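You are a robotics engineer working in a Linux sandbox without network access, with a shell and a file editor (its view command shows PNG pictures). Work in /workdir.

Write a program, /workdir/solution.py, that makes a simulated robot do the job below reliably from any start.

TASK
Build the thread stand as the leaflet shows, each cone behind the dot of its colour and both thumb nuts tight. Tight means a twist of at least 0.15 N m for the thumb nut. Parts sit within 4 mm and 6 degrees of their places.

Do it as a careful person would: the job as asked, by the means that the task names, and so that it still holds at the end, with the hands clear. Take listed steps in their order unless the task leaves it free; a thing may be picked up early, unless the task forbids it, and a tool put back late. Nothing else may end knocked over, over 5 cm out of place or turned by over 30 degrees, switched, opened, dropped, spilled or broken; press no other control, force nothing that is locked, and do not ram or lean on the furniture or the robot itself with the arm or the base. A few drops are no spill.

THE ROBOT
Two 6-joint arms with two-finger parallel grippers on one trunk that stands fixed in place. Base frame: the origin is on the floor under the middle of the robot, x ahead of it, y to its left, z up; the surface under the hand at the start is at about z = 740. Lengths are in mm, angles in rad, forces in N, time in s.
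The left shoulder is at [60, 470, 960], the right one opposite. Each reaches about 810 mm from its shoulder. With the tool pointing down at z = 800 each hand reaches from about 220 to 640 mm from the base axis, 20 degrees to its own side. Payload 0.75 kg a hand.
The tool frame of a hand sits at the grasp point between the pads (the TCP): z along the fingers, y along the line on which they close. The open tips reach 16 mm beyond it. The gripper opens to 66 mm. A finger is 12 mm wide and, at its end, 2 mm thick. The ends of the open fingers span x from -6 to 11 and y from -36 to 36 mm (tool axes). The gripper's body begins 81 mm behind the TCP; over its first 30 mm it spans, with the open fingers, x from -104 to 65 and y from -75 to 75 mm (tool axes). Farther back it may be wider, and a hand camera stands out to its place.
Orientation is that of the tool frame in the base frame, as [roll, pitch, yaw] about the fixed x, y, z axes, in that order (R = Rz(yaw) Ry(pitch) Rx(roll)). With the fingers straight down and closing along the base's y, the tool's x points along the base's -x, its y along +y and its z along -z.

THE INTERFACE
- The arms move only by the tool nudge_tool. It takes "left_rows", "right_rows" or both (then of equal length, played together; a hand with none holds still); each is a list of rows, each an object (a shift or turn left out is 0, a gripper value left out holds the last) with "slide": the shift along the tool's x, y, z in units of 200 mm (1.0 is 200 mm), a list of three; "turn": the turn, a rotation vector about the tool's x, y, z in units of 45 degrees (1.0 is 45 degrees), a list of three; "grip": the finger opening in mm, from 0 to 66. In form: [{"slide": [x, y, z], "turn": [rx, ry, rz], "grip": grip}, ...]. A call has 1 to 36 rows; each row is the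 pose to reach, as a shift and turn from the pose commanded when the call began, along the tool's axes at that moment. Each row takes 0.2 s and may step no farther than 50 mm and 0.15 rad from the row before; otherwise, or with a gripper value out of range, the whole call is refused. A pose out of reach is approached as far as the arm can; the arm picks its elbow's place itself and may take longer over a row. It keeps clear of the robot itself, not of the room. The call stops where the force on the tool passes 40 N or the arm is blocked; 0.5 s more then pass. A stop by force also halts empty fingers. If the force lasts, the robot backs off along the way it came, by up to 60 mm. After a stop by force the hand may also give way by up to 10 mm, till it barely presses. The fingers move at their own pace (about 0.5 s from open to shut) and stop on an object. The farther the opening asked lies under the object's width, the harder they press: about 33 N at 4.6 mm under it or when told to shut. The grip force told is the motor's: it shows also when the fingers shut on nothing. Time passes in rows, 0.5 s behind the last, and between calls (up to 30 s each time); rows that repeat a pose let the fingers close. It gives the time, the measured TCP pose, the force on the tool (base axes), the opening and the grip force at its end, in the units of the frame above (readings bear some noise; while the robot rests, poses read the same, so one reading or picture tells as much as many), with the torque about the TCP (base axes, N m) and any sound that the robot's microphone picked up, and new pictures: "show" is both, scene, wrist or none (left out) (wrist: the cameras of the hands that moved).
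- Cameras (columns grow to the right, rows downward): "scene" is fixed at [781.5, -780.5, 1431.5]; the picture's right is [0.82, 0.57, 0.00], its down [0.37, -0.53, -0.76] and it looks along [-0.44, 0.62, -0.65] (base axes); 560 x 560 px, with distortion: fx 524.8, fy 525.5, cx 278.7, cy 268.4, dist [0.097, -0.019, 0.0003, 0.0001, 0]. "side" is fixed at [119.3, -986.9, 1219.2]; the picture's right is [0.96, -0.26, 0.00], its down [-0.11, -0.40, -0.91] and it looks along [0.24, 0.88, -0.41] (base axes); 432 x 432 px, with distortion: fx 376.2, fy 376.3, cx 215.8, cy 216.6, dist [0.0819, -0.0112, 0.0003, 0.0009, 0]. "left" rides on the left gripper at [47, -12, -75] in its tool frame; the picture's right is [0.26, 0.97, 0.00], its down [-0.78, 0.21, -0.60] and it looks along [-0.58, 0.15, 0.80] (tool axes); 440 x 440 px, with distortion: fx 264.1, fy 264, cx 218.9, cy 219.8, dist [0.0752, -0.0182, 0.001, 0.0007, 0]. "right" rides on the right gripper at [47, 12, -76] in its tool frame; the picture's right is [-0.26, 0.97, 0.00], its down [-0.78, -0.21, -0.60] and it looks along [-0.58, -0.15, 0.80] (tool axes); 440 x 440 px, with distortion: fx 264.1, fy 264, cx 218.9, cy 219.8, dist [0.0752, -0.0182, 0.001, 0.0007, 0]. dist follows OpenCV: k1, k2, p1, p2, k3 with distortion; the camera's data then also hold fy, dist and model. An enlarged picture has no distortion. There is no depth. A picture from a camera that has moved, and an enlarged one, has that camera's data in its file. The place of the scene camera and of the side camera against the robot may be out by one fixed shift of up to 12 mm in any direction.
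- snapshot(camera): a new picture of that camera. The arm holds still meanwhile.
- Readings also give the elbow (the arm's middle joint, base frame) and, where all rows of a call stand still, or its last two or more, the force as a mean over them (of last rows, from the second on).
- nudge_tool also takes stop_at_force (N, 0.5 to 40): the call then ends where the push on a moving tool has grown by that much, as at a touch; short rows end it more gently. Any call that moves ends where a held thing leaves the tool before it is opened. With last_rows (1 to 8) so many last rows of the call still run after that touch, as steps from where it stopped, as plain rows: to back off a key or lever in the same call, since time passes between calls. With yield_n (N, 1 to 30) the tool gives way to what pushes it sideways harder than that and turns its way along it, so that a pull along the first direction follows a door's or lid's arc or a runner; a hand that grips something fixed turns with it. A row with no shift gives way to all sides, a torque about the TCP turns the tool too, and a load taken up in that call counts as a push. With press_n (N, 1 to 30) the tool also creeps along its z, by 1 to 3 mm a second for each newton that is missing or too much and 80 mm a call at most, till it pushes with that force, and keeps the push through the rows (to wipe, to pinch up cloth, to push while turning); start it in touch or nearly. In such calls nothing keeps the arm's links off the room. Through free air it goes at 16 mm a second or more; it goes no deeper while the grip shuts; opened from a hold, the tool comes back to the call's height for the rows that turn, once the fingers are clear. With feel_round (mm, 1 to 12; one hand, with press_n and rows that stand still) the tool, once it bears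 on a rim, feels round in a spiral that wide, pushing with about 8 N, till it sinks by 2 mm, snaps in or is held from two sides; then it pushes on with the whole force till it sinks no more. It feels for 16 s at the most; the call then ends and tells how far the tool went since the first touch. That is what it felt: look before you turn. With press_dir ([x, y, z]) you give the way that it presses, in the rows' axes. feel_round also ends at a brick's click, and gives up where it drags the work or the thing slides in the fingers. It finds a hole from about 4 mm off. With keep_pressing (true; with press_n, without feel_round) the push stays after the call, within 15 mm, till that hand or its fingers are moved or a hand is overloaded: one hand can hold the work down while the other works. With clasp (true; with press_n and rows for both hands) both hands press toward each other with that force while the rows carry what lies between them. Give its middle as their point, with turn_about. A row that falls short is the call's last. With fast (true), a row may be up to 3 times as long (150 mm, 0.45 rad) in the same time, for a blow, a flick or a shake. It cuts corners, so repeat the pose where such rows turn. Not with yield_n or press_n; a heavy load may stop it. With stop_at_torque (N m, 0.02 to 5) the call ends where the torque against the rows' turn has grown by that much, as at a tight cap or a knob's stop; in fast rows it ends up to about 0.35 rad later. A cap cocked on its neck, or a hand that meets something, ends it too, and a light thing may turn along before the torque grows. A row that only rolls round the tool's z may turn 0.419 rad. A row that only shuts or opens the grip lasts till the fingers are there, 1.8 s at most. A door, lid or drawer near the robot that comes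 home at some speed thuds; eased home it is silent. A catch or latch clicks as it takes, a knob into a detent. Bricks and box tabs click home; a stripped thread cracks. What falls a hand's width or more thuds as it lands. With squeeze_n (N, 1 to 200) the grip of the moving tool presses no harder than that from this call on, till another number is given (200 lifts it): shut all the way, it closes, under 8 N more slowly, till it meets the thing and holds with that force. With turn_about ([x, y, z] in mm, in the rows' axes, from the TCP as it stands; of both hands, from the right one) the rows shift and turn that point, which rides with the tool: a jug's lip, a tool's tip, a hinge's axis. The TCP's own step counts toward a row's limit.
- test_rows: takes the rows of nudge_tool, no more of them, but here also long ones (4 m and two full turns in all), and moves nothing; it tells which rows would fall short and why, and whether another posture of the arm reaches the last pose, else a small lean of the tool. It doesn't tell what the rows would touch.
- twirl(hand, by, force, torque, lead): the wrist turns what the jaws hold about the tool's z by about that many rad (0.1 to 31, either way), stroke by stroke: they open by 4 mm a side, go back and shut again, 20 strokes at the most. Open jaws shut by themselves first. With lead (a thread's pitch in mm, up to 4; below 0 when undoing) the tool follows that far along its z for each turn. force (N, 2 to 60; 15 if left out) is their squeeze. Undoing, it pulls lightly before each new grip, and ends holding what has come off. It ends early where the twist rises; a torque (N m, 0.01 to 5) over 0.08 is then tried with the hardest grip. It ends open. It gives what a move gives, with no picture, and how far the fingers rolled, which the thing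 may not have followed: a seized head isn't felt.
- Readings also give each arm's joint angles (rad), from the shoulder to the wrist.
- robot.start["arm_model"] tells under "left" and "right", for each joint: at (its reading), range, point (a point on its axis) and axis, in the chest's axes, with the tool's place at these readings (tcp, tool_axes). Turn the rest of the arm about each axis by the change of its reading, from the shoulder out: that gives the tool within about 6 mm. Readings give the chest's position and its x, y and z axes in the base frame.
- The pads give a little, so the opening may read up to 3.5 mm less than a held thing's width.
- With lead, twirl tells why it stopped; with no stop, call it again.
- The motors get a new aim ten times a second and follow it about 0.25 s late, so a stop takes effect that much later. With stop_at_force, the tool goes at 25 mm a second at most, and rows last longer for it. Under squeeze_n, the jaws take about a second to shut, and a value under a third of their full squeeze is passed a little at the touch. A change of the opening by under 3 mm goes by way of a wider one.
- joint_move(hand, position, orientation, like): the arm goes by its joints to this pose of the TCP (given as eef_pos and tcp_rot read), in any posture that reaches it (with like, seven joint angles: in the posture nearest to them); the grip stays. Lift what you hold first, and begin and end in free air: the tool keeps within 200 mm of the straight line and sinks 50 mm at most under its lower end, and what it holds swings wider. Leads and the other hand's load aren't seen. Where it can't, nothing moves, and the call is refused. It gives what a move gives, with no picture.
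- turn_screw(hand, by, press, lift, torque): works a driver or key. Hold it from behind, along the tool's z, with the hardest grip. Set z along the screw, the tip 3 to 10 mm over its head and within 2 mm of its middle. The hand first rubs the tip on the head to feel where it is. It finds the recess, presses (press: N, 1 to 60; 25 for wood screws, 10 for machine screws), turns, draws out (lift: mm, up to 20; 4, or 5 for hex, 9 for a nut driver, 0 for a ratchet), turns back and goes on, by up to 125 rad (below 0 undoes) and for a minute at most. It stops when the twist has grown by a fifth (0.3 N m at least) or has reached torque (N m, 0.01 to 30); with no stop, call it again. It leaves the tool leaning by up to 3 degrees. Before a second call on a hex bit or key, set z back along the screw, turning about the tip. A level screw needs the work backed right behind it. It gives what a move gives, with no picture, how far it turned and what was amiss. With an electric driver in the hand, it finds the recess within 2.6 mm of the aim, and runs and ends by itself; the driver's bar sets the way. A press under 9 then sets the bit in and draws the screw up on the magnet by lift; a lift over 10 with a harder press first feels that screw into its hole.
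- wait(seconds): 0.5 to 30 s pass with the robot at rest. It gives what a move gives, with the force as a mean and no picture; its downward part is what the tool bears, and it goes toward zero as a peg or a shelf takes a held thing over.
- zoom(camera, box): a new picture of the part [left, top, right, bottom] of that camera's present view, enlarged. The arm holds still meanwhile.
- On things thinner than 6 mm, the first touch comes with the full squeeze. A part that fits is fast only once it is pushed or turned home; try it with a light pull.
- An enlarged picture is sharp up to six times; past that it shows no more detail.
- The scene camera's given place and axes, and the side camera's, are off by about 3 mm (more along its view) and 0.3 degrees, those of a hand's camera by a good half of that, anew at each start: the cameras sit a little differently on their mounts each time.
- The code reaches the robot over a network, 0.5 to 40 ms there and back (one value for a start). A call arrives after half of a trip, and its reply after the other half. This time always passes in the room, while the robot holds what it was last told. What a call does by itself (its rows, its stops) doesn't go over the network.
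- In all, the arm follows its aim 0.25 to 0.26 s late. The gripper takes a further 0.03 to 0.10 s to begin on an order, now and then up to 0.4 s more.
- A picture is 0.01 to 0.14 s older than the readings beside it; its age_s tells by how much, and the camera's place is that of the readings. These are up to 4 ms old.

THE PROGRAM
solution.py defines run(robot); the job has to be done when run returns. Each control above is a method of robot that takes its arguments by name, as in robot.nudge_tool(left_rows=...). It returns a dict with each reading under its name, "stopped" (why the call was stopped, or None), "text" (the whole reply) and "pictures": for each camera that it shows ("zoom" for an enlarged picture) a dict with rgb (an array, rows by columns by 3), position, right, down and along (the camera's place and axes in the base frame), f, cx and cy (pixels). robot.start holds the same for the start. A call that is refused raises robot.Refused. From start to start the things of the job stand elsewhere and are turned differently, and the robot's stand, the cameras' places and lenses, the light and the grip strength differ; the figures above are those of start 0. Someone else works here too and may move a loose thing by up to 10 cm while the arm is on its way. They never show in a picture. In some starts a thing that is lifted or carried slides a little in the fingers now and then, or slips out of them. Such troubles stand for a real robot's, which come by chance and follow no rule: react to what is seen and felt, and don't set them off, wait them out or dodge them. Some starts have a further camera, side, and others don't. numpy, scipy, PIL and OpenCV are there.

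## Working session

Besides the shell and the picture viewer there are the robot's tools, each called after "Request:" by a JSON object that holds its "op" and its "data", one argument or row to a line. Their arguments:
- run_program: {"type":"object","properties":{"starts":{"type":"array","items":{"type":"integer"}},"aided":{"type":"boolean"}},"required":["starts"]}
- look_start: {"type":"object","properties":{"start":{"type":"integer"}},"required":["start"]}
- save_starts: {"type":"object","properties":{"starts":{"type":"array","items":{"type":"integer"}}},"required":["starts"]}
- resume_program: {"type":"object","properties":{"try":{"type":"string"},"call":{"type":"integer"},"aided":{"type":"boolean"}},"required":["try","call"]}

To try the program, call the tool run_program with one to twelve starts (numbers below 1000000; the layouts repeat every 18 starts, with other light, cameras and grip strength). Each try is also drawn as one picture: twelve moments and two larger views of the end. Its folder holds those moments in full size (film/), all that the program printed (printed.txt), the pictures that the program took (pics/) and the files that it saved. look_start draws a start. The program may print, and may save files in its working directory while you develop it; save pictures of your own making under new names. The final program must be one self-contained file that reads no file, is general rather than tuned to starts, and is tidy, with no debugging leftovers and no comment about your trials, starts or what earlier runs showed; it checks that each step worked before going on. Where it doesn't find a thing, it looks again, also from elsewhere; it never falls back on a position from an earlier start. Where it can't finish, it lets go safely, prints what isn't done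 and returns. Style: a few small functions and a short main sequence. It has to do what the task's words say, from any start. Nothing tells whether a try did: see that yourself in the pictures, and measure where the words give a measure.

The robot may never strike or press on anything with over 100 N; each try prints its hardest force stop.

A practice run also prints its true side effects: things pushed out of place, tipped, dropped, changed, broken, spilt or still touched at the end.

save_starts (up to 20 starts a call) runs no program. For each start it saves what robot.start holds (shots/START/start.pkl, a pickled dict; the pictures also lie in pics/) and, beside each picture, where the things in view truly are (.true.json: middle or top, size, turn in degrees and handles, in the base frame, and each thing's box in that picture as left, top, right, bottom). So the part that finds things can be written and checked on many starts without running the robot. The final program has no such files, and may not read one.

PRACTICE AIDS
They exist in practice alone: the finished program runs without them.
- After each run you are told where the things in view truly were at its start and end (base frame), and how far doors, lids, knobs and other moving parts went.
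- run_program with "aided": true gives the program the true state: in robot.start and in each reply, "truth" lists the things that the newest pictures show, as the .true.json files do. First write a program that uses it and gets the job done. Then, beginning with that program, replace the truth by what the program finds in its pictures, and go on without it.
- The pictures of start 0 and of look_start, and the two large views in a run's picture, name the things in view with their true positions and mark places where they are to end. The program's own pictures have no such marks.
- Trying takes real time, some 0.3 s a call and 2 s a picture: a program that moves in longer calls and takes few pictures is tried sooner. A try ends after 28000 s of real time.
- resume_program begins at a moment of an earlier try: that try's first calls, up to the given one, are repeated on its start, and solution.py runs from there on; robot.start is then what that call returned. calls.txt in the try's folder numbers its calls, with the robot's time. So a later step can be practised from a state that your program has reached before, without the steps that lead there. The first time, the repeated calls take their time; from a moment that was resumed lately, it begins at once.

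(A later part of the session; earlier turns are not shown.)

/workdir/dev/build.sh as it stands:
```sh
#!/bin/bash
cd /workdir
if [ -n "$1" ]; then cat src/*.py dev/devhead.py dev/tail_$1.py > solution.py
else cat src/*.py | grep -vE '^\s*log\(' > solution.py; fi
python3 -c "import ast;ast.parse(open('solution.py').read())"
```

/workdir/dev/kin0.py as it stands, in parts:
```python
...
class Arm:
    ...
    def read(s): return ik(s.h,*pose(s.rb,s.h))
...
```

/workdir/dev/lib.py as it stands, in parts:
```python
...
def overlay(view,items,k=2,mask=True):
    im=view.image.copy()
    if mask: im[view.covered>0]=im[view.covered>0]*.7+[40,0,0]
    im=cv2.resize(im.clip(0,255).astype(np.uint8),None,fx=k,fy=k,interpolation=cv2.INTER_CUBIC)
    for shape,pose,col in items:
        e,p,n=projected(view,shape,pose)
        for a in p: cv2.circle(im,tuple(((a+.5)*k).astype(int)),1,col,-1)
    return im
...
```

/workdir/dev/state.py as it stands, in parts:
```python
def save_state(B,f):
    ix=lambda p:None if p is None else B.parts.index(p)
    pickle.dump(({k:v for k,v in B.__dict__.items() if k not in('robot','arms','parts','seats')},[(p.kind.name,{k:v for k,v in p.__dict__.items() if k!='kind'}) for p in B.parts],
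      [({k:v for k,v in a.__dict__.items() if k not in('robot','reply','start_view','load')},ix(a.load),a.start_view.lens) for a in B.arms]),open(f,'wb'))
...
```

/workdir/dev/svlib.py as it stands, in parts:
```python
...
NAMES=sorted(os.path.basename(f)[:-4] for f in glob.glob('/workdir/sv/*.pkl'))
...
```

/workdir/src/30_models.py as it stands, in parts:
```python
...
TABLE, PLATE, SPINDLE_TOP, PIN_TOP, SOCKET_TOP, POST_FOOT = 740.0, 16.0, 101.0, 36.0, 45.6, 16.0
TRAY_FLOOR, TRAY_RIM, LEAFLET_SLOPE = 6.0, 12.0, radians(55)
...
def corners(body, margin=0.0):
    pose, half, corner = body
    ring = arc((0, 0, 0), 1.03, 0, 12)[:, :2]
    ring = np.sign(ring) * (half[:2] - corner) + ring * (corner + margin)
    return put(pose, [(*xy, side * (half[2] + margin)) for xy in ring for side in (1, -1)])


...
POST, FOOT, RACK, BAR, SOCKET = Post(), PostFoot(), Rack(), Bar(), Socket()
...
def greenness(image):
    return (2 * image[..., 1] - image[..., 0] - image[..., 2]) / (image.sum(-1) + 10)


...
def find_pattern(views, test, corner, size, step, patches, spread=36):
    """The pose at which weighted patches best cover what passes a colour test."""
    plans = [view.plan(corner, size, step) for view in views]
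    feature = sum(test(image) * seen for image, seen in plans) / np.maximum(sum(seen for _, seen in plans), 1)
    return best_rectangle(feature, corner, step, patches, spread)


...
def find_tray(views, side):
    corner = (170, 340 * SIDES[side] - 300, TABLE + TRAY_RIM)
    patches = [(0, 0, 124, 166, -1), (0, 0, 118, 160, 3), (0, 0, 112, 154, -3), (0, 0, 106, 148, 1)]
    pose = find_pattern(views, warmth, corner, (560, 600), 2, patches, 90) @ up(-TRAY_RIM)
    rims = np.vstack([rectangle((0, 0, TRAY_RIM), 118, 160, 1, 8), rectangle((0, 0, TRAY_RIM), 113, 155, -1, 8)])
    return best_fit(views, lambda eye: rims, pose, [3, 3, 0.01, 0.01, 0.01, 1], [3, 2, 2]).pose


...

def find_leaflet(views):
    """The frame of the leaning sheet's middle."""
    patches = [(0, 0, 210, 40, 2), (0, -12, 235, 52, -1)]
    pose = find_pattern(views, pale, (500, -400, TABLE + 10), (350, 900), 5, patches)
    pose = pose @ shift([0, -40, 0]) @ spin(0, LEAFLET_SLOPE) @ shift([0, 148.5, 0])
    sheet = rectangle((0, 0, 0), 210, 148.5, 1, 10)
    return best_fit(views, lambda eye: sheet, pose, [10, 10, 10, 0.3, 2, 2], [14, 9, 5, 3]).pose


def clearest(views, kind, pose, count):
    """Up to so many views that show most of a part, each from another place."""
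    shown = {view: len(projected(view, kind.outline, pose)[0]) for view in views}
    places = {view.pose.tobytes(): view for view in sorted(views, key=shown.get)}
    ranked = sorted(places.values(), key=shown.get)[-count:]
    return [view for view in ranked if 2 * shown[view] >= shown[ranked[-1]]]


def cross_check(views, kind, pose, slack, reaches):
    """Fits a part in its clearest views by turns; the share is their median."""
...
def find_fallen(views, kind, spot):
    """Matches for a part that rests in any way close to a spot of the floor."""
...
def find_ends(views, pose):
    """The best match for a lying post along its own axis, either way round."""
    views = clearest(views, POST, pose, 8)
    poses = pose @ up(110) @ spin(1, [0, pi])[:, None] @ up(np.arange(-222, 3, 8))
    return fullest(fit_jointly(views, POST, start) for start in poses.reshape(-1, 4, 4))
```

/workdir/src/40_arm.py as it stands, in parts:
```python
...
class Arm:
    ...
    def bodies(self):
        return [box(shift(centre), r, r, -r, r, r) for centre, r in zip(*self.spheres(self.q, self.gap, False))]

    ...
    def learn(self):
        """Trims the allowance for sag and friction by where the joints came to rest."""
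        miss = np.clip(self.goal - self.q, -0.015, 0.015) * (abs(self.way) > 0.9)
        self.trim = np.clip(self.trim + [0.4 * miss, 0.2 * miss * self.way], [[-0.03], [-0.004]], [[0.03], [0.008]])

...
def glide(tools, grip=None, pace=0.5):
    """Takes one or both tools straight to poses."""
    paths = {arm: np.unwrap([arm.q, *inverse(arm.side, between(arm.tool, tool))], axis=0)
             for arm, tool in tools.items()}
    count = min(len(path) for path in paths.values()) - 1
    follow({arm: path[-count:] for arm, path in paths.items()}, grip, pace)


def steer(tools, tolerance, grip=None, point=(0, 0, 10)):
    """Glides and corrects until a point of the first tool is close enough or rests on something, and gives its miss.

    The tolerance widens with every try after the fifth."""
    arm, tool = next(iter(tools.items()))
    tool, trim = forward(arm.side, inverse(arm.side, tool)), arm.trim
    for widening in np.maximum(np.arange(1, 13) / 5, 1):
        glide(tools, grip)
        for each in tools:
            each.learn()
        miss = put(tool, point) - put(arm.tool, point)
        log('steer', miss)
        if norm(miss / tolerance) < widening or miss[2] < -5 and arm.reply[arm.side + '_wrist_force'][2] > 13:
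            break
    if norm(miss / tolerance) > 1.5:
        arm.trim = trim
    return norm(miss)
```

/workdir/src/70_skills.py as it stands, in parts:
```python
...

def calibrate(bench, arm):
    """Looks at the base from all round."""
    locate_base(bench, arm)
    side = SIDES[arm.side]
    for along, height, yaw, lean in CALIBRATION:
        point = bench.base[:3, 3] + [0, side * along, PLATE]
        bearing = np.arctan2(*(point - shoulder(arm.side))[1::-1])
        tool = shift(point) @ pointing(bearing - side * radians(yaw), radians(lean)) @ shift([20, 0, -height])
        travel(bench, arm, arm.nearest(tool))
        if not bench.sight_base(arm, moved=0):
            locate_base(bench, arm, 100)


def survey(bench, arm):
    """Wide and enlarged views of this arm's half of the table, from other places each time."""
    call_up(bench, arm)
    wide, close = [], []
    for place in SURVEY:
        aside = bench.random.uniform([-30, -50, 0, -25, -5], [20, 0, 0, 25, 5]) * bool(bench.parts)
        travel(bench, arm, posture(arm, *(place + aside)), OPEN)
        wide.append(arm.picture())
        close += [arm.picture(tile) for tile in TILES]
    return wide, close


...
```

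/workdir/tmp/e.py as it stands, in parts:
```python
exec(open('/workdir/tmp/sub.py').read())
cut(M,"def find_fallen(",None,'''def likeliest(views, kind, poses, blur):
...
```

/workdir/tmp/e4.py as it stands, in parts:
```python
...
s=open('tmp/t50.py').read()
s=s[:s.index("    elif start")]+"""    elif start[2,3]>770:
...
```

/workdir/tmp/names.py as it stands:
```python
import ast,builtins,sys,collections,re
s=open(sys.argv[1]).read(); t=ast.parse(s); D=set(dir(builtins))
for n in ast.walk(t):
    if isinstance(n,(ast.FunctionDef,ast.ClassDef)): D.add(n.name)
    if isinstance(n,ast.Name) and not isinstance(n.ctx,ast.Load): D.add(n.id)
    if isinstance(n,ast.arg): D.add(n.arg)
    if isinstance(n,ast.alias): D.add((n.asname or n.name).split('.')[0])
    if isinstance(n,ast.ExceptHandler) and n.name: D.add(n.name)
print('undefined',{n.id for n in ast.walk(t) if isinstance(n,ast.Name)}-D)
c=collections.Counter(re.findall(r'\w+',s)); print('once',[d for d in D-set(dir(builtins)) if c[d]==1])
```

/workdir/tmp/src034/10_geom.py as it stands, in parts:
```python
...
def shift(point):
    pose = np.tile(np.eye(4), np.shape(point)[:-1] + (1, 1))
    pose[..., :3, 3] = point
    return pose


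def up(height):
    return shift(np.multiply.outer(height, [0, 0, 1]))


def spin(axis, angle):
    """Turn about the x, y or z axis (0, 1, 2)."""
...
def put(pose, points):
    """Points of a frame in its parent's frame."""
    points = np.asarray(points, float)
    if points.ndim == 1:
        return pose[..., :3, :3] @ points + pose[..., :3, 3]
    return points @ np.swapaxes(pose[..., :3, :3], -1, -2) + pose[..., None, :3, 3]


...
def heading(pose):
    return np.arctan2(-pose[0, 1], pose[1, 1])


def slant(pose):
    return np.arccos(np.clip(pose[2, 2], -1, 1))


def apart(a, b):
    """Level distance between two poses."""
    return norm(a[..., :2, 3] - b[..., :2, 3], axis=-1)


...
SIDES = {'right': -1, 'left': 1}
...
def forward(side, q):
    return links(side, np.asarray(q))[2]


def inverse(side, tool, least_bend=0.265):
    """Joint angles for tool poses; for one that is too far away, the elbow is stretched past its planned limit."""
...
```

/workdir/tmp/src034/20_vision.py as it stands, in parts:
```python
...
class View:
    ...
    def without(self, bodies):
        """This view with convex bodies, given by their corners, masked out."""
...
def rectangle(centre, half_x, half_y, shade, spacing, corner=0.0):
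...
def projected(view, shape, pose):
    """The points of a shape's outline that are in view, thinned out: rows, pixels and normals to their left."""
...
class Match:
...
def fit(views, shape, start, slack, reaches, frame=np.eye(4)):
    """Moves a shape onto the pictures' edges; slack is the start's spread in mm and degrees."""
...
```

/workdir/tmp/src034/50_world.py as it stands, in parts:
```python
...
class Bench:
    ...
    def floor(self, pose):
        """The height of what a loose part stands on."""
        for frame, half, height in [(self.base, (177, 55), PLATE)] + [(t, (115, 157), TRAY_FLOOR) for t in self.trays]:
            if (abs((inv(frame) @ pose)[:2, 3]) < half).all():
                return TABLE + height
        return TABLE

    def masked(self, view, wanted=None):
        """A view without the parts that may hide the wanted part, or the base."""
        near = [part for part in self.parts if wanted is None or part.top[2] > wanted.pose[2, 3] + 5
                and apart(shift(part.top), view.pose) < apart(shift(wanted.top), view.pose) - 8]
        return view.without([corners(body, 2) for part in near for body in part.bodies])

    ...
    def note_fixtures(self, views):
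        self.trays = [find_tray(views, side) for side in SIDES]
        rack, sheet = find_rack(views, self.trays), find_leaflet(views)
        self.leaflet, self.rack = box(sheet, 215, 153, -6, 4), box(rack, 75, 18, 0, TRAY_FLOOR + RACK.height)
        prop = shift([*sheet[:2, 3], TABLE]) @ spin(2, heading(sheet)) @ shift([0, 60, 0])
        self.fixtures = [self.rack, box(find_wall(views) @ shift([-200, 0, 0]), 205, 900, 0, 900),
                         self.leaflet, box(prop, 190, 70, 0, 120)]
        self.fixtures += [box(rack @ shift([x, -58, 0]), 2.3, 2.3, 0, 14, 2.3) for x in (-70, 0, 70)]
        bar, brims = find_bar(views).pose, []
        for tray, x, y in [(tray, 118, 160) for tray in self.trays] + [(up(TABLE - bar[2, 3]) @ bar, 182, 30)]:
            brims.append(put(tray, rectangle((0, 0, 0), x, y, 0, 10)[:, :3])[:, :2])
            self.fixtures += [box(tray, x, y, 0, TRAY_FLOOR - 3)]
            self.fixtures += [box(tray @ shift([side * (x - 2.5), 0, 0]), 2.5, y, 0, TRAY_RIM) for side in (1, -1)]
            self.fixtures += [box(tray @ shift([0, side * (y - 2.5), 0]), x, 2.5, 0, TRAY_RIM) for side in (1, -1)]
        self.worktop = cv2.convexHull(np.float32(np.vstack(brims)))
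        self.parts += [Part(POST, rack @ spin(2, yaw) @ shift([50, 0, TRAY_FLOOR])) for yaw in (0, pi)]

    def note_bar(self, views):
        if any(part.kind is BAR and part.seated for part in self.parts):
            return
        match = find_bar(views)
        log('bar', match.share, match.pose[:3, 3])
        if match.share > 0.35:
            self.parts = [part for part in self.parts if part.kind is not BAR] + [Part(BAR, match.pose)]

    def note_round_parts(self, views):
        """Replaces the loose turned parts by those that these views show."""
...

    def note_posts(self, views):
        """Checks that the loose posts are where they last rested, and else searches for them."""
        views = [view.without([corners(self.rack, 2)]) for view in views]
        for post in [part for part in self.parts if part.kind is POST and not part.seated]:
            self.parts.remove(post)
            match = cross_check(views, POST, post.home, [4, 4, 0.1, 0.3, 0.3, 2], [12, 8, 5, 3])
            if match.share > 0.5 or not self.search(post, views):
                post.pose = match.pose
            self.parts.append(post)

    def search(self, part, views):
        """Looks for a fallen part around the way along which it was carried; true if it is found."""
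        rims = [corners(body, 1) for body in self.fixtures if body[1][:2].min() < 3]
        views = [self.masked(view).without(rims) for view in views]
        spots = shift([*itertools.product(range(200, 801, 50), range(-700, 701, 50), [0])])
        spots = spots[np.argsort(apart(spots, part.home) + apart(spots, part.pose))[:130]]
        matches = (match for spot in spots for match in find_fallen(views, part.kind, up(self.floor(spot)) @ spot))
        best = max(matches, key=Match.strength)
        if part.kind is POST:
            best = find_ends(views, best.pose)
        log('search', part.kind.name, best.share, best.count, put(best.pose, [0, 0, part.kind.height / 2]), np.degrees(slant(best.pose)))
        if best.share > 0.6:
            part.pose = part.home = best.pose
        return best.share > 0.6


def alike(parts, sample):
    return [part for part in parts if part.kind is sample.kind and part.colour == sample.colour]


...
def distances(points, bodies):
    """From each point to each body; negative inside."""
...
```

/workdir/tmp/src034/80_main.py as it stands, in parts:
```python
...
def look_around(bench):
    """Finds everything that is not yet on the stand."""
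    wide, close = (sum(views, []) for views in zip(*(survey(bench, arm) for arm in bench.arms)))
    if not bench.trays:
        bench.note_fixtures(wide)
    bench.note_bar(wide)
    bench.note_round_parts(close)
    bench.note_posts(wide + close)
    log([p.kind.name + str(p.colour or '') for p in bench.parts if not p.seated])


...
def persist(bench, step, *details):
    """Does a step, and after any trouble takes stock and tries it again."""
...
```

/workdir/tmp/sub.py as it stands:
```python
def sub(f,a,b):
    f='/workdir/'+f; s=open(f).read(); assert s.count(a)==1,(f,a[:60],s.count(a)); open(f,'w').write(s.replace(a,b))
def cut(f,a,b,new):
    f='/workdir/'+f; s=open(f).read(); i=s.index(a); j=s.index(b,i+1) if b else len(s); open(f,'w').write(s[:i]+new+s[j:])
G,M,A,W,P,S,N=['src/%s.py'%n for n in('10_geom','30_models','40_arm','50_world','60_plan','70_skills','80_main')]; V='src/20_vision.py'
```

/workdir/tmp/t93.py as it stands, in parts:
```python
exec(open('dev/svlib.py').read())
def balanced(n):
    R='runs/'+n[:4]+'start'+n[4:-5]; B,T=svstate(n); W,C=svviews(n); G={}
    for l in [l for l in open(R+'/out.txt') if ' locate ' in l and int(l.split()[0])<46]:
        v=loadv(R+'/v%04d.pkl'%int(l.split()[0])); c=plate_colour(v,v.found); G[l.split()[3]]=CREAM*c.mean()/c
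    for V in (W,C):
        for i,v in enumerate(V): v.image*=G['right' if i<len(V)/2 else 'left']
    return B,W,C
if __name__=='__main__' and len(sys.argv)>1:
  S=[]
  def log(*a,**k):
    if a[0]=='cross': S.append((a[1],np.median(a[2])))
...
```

```bash
cd /workdir && python3 - <<'EOF'
exec(open('tmp/sub.py').read())
cut(A,"def steer(",None,'''def steer(tools, tolerance, grip=None, point=(0, 0, 10)):
    """Glides and corrects until a point of the first tool is close enough, and gives its miss.

    The tolerance widens with every try after the fifth. A tool that comes to rest on something stays just over it."""
    arm, tool = next(iter(tools.items()))
    tool, trim = forward(arm.side, inverse(arm.side, tool)), arm.trim
    for widening in np.maximum(np.arange(1, 13) / 5, 1):
        glide(tools, grip)
        for each in tools:
            each.learn()
        miss, push = put(tool, point) - put(arm.tool, point), arm.reply[arm.side + '_wrist_force'][2]
        log('steer', miss)
        if miss[2] < -1 and push > 14:
            arm.trim = trim
            glide({each: up(1.5 - miss[2]) @ pose for each, pose in tools.items()})
            log('rests', push, arm.reply[arm.side + '_wrist_force'][2], put(tool, point) - put(arm.tool, point))
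            break
        if norm(miss / tolerance) < widening:
            break
    if norm(miss / tolerance) > 1.5:
        arm.trim = trim
    return norm(miss)


''')
cut(W,"    def note_posts(","def alike(",'''    def note_posts(self, views):
        """Checks that the loose posts are where they last rested; one that was lifted from there is searched for."""
        views = [view.without([corners(body, 2) for body in (self.rack, self.leaflet)]) for view in views]
        for post in [part for part in self.parts if part.kind is POST and not part.seated]:
            self.parts.remove(post)
            match = cross_check(views, POST, post.home, [4, 4, 0.1, 0.3, 0.3, 2], [12, 8, 5, 3])
            lifted = norm((post.pose - post.home)[:3, 3]) > 15
            if match.share > 0.5 or not (lifted and self.search(post, views)):
                post.pose = match.pose
            self.parts.append(post)

    def search(self, part, views):
        """Looks for a fallen part around the way along which it was carried; true if it is found."""
        rims = [corners(body, 1) for body in self.fixtures if body[1][:2].min() < 3]
        views = [self.masked(view).without(rims) for view in views]
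        spots = shift([*itertools.product(range(200, 801, 50), range(-700, 701, 50), [0])])
        spots = spots[np.argsort(apart(spots, part.home) + apart(spots, part.pose))[:130]]
        matches = (match for spot in spots for match in find_fallen(views, part.kind, up(self.floor(spot)) @ spot)
                   if distances(put(match.pose, [[0, 0, part.kind.height / 2]]), self.bodies()).min() > 1.5)
        best = max(matches, key=Match.strength, default=Match(part.pose))
        if part.kind is POST:
            best = find_ends(views, best.pose)
        log('search', part.kind.name, best.share, best.count, put(best.pose, [0, 0, part.kind.height / 2]), np.degrees(slant(best.pose)))
        if best.share > 0.6:
            part.pose = part.home = best.pose
        return best.share > 0.6


''')
sub(W,"""        self.trays = [find_tray(views, side) for side in SIDES]
        rack, sheet""","""        self.trays = [find_tray(views, side) for side in SIDES]
        rack, sheet""")
sub(N,"    if not bench.trays:\n        bench.note_fixtures(wide)","    if not bench.rack:\n        bench.note_fixtures(wide)")
sub(S,"* bool(bench.parts)","* bool(bench.trays)")
sub(N,"""        calibrate(bench, arm)
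    look_around(bench)
""","""        calibrate(bench, arm)
    persist(bench, look_around)
""")
EOF
grep -n "grip=None, point\|steer(" src/*.py | wc -l
cat > tmp/t94.py <<'EOF'
import sys; a=sys.argv[1:]; sys.argv=sys.argv[:1]
exec(open('tmp/t93.py').read())
ims=[]
for n in a:
    B,W,C=balanced(n); s=find_leaflet(W); sheet=rectangle((0, 0, 0), 210, 148.5, 1, 10); print(s[:3,3],np.degrees(heading(s)))
    V=sorted(W,key=lambda v:-len(projected(v,lambda e:sheet,s)[0]))[:3]
    ims.append(np.hstack([overlay(v,[(lambda e:sheet,s,(255,0,255))],1) for v in V]))
cv2.imwrite('tmp/a.png',np.vstack(ims)[:,:,::-1])
EOF
python3 tmp/t94.py 029_101_0135 033_191_0135
```

```text
10
[ 734.32 -125.08  870.16] -53.405443053564724
[ 774.9  -128.79  871.65] -62.57904072894415
```

View /workdir/tmp/a.png

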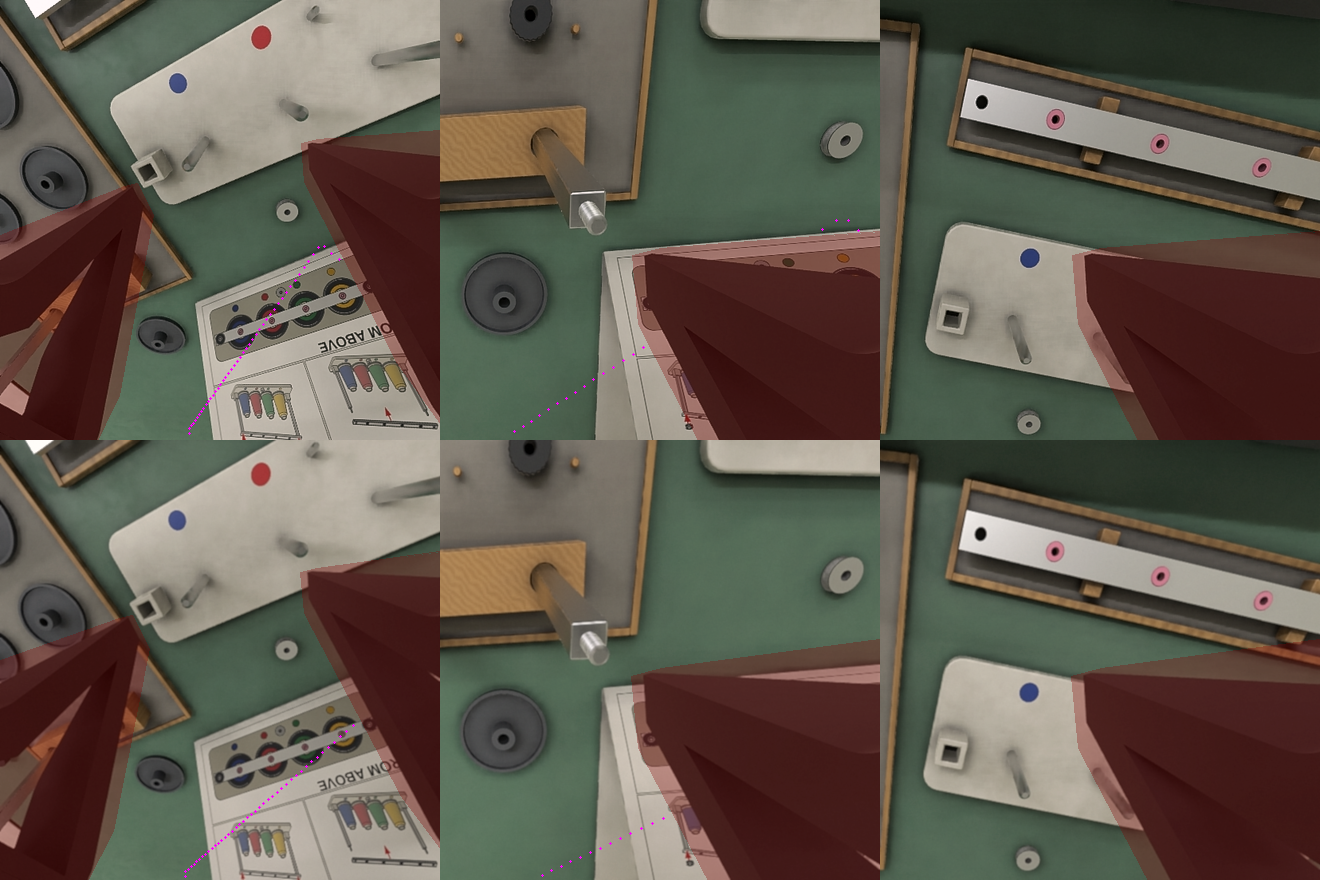

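```bash
cd /workdir && python3 - <<'EOF'
exec(open('tmp/sub.py').read())
cut(M,"def find_leaflet(","def clearest(",'''def find_leaflet(views):
    """The frame of the leaning sheet's middle, by its foot on the mat."""
    patches, sheet = [(0, 0, 210, 25, 2), (0, -12, 235, 37, -1)], rectangle((0, 0, 0), 210, 148.5, 1, 10)
    feet = [find_pattern(views, lambda image: greenness(image) < 0.07, (480, -400, TABLE + 10), (370, 900), 5, patches,
                         spread) for spread in (12, 36)]
    starts = feet @ shift([0, -25, 0]) @ spin(0, LEAFLET_SLOPE) @ shift([0, 148.5, 0])
    return fullest(fit(views, lambda eye: sheet, start, [10, 10, 10, 0.3, 2, 2], [14, 9, 5, 4]) for start in starts).pose


''')
EOF
cat > tmp/t95.py <<'EOF'
import sys; a=sys.argv[1:]; sys.argv=sys.argv[:1]
exec(open('tmp/t93.py').read())
ff=fullest; LAST=[]
def fullest(m): LAST[:]=list(m); return ff(LAST)
for n in sorted([n for n in NAMES if n.endswith('0135')],key=lambda n:int(n.split('_')[1])%18)[int(a[0])::2]:
    B,W,C=balanced(n); s=find_leaflet(W)
    print('%02d'%(int(n.split('_')[1])%18),'%d,%d,%d,%d'%(*s[:3,3].round(),round(np.degrees(heading(s)))),'%.1f/%.1f'%tuple(m.share for m in LAST),flush=True)
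EOF
time (timeout 560 python3 tmp/t95.py 0 > tmp/o0.txt 2>&1 & timeout 560 python3 tmp/t95.py 1 > tmp/o1.txt 2>&1; wait); sort tmp/o0.txt tmp/o1.txt | awk '{if($1!=p)printf "\n%s:",$1; p=$1; printf "  %s %s",$2,$3}'
```

```text
  625,10,873,-88 0.8/0.8  625,11,873,-88 0.8/0.8  626,10,873,-87 0.9/0.9  626,10,873,-88 0.8/0.8  627,12,873,-87 0.8/0.8  628,10,872,-88 0.9/0.9
01:  684,66,868,-89 0.8/0.8  684,66,868,-89 0.8/0.8  685,66,867,-89 0.8/0.8  686,66,868,-89 0.8/0.8
02:  679,42,870,-87 0.8/0.8  679,42,870,-87 0.8/0.8  679,42,870,-87 0.8/0.8  681,42,868,-86 0.8/0.8
03:  685,84,872,-88 0.9/0.9  685,84,873,-88 0.9/0.9  686,84,872,-88 0.9/0.9
04:  665,53,869,-88 0.8/0.8  665,53,870,-89 0.8/0.8  666,53,868,-89 0.8/0.8
05:  667,34,871,-90 0.8/0.8  668,34,870,-90 0.8/0.8  668,34,870,-90 0.8/0.8  669,34,870,-89 0.8/0.8
06:  696,51,868,-87 0.8/0.8  696,52,869,-87 0.8/0.8  696,52,869,-87 0.8/0.8
07:  687,133,870,-91 0.8/0.8  688,133,868,-91 0.8/0.8  688,133,869,-91 0.8/0.8  689,132,867,-91 0.8/0.8  689,133,869,-91 0.8/0.8
08:  740,-13,871,-94 0.8/0.8  740,-13,871,-94 0.9/0.9  740,-14,871,-94 0.9/0.9  740,-14,872,-94 0.9/0.9  741,-14,870,-94 0.9/0.9  742,-14,870,-94 0.9/0.9
09:  634,21,872,-92 0.9/0.9  635,20,871,-92 0.9/0.9  635,21,871,-92 0.9/0.9  636,21,872,-92 0.9/0.9  637,21,870,-92 0.9/0.9  638,21,870,-92 0.8/0.8
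10:  698,160,868,-97 0.8/0.8  698,160,869,-96 0.8/0.8  699,161,868,-96 0.8/0.8  700,161,867,-96 0.8/0.8
11:  635,35,867,-89 0.8/0.8  636,36,866,-89 0.8/0.8  637,36,864,-88 0.8/0.8  637,36,868,-89 0.8/0.8
12:  697,157,868,-94 0.8/0.8  697,157,869,-94 0.8/0.8
13:  640,166,876,-99 0.8/0.8  640,167,876,-99 0.8/0.8  641,167,874,-98 0.8/0.8  642,167,874,-98 0.8/0.8  642,167,874,-98 0.8/0.8
14:  625,12,871,-94 0.9/0.9  626,12,870,-94 0.8/0.8  626,12,870,-94 0.8/0.8
15:  639,147,871,-92 0.8/0.8  640,147,869,-92 0.7/0.7  640,147,869,-92 0.7/0.7  640,147,869,-92 0.8/0.8  640,148,869,-92 0.8/0.8
16:  642,93,872,-93 0.8/0.8  642,93,872,-94 0.8/0.8  642,94,871,-94 0.8/0.8  643,93,872,-94 0.8/0.8
17:  689,60,868,-92 0.8/0.8  689,61,869,-92 0.8/0.8  689,61,869,-92 0.8/0.8
real	0m33.446s
user	1m3.072s
sys	0m1.278s
```

```bash
cd /workdir && python3 - <<'EOF'
exec(open('tmp/sub.py').read())
cut(M,"def find_leaflet(","def clearest(",'''def find_leaflet(views):
    """The frame of the leaning sheet's middle, by its foot on the mat."""
    patches, sheet = [(0, 0, 210, 25, 2), (0, -12, 235, 37, -1)], rectangle((0, 0, 0), 210, 148.5, 1, 10)
    foot = find_pattern(views, lambda image: greenness(image) < 0.07, (480, -400, TABLE + 10), (370, 900), 5, patches)
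    pose = foot @ shift([0, -25, 0]) @ spin(0, LEAFLET_SLOPE) @ shift([0, 148.5, 0])
    return fit(views, lambda eye: sheet, pose, [10, 10, 10, 0.3, 2, 2], [14, 9, 5, 4]).pose


''')
EOF
sed -i 's/print(s\[:3,3\],np.degrees(heading(s)))/print(s[:3,3],np.degrees(heading(s)),np.degrees(slant(s)),s[2,0])/' tmp/t94.py; python3 tmp/t94.py 029_101_0135 033_193_0135; python3 -c "
import cv2; a=cv2.imread('/workdir/tmp/a.png'); cv2.imwrite('/workdir/tmp/a.png',a[:,:880])"
```

```text
[637.02  35.64 868.24] -88.74589263268781 55.19272900045012 0.006952872765196076
[641.34 166.65 873.87] -98.45793862716981 57.191399436385524 -0.004416450703836241
```

View /workdir/tmp/a.png

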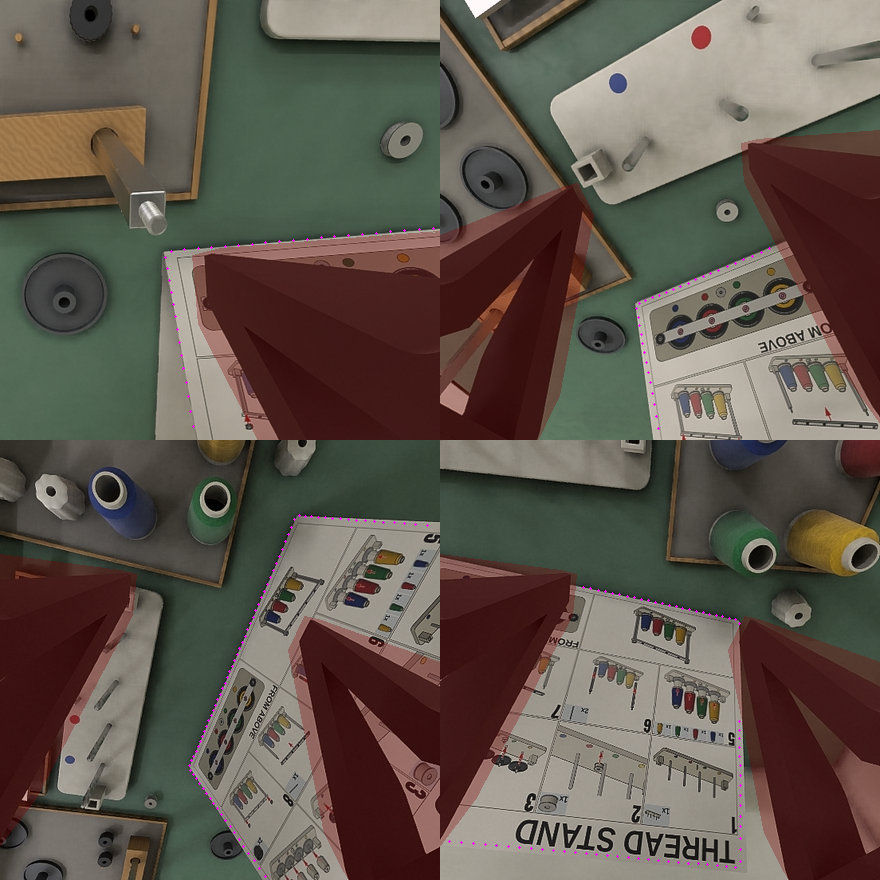

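```bash
cd /workdir && cat tmp/t12.py; cat dev/state.py
```

```text
exec(open('dev/dry.py').read()); exec(open('dev/state.py').read())
def locate_base(B,arm,moved=0): B.place[:2]+=best_slide(B)[:2]*.7; LOGS.append('pull')
def dry(B,n):
    t=time.time(); TIME[0]=0; LOGS.clear(); seat=None; B.reserved=[]
    try:
        for seat in list_seats(B):
            LOGS.append(seat.kind.name[0].upper()); {BAR:fit_bar,NUT:start_nut}.get(seat.kind,fit_on)(B,seat)
            if seat.kind is BOBBIN: draw_base_closer(B)
    except Trouble as e: print('!!!!',seat.kind.name,e)
    print(n,round(TIME[0]),round(time.time()-t),' '.join(l.replace(' ','') for l in LOGS if len(sys.argv)>2 or l[0] in 'tUpr'),flush=True)
for n in eval(sys.argv[1]):
    if os.path.exists(f'tmp/state{n}.pkl'): dry(load_state(Bench(Fake(n%18)),f'tmp/state{n}.pkl'),n)
def save_state(B,f):
    ix=lambda p:None if p is None else B.parts.index(p)
    pickle.dump(({k:v for k,v in B.__dict__.items() if k not in('robot','arms','parts','seats')},[(p.kind.name,{k:v for k,v in p.__dict__.items() if k!='kind'}) for p in B.parts],
      [({k:v for k,v in a.__dict__.items() if k not in('robot','reply','start_view','load')},ix(a.load),a.start_view.lens) for a in B.arms]),open(f,'wb'))
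def load_state(B,f):
    d,P,A=pickle.load(open(f,'rb')); K={k.name:k for k in (BOBBIN,NUT,DISH,HOLDER,CONE,POST,BAR)}
    B.__dict__.update(d); B.parts=[]
    for k,v in P: p=Part(K[k],v['pose']); p.__dict__.update({a:b for a,b in v.items() if b is not None}); B.parts.append(p)
    B.rack=B.rack or (B.fixtures[0] if B.trays else None)
    for a,(v,i,lens) in zip(B.arms,A): a.__dict__.update(v); a.load=None if i is None else B.parts[i]; a.start_view.lens=lens
    return B
```

```bash
cd /workdir && cat > tmp/t96.py <<'EOF'
import sys; a=sys.argv[1:]; sys.argv=sys.argv[:1]
exec(open('tmp/t93.py').read())
import collections
for k in eval(a[0]):
    n=[n for n in NAMES if n.endswith('_%d_0135'%k)][0]; B,W,C=balanced(n); B.parts=[]; B.rack=None
    B.note_fixtures(W); B.note_bar(W); B.note_round_parts(C); B.note_posts(W+C)
    c=collections.Counter(p.kind.name+(p.colour or '') for p in B.parts); ok=sorted(c.values())==[1]*6+[2,2,4,4]
    print(k,'ok' if ok else c,flush=True); save_state(B,'tmp/state%d.pkl'%(k+1800))
EOF
A=198,181,182,147,130,185,132,187,188; Bq=189,208,191,138,193,140,195,196,197
(for L in $A $Bq; do (python3 tmp/t96.py $L | tr '\n' ' '; python3 tmp/t12.py "[k+1800 for k in ($L)]") > tmp/o_${L:0:3}.txt 2>&1 & done; wait); cat tmp/o_198.txt tmp/o_189.txt | cut -c1-260
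```

```text
198 ok 181 ok 182 ok 147 ok 130 ok 185 ok 132 ok 187 ok 188 ok 1998 408 34 tight r[334.-48.756.]15 pr104-801907[300.60.900.] tight pr[2057]81 pl[-12157]42 r[286.48.740.]7
1981 462 33 r[322.0.740.]23 tight r[334.0.740.]13 r[334.0.740.]13 r[370.-216.746.]14 pr104-801907[300.60.900.] tight pr[6257]9 pl[0257]3 r[334.0.740.]7
1982 441 33 tight r[346.24.740.]13 r[346.24.740.]13 pr104-801907[300.60.900.] tight pr[0257]3 pl[0257]3 tight r[346.0.740.]7 tight
1947 451 37 r[334.0.740.]23 r[334.0.740.]13 r[334.0.740.]13 pr104-801907[300.60.900.] tight pr[6157]10 pl[0257]3 r[334.0.740.]8 tight
1930 454 27 r[406.0.756.]16 tight r[406.0.756.]16 tight pr104-801907[300.60.900.] tight pr[0257]3 pl[0257]3 r[346.0.740.]8 tight tight
1985 451 37 pull r[346.0.740.]14 r[346.0.740.]14 tight pr104-801907[300.60.900.] tight pr[6257]10 pl[0257]3 tight r[346.0.740.]7 tight
1932 454 41 r[322.0.740.]23 pull r[334.0.740.]13 r[334.0.740.]13 tight pr104-801907[300.60.900.] tight pr[0157]5 pl[-6157]10 tight r[322.0.740.]7
1987 474 28 r[358.0.740.]24 pull r[394.24.756.]14 r[394.24.756.]14 r[322.-216.746.]14 pr104-801907[300.60.900.] tight pr[0257]3 pl[0257]3 r[298.-144.746.]9
1988 483 34 r[430.-72.756.]20 r[466.-264.746.]10 r[382.72.740.]3 prc[589.282.746.] r[382.168.740.]0 pr105-751907[300.60.900.] tight pr[0257]3 pl[0257]3 r[382.0.740.]12 tight tight
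189 ok 208 ok 191 ok 138 ok 193 ok 140 ok 195 ok 196 ok 197 ok 1989 385 27 tight pr104-801907[300.60.900.] tight pr[6157]10 pl[-1257]34 tight
2008 443 32 prd[402.-140.746.] r[370.-168.746.]0 pull r[322.-168.746.]21 r[322.-168.746.]30 pr104-801907[300.60.900.] tight pr[0257]2 pl[0257]3 tight r[334.0.740.]7 tight
1991 405 27 r[346.0.756.]14 tight pr104-801907[300.60.900.] tight pr[6157]14 pl[0257]3 r[250.-192.746.]19
1938 456 40 r[322.0.740.]24 r[322.-24.740.]13 r[322.-24.740.]13 pr104-801907[300.60.900.] tight pr[6157]9 pl[0257]3 tight r[322.0.740.]7 tight
1993 442 29 r[358.0.756.]16 r[358.0.756.]15 pr104-801907[300.60.900.] tight pr[0257]3 pl[0257]3 r[298.-192.746.]32 tight tight tight
1940 486 34 r[298.0.740.]23 r[370.72.756.]15 r[262.-264.746.]9 tight prc[253.449.746.] r[298.48.740.]0 prc[280.530.746.] r[298.120.740.]0 tight pr104-801907[300.60.900.] tight pr[6157]10 pl[-6157]12 r[298.0.740.]7
1995 432 32 r[298.0.740.]23 r[298.0.740.]13 pr104-801907[300.60.900.] tight pr[16157]55 pl[0157]5 tight r[286.-48.740.]8 tight tight tight tight
1996 427 32 r[310.0.740.]13 tight pr104-801907[300.60.900.] tight pr[6257]8 pl[-1257]39 tight r[310.0.740.]7 tight tight tight
1997 460 31 r[370.0.756.]23 pull r[382.48.756.]14 r[382.48.756.]14 pr104-801907[300.60.900.] tight pr[0257]2 pl[0157]5 r[298.-144.746.]10 tight tight
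```

```bash
cd /workdir && dev/build.sh f && python3 tmp/names.py solution.py && cp -r src tmp/src036
```

```text
undefined set()
once ['WHICH', '__post_init__', '__getattr__']
```

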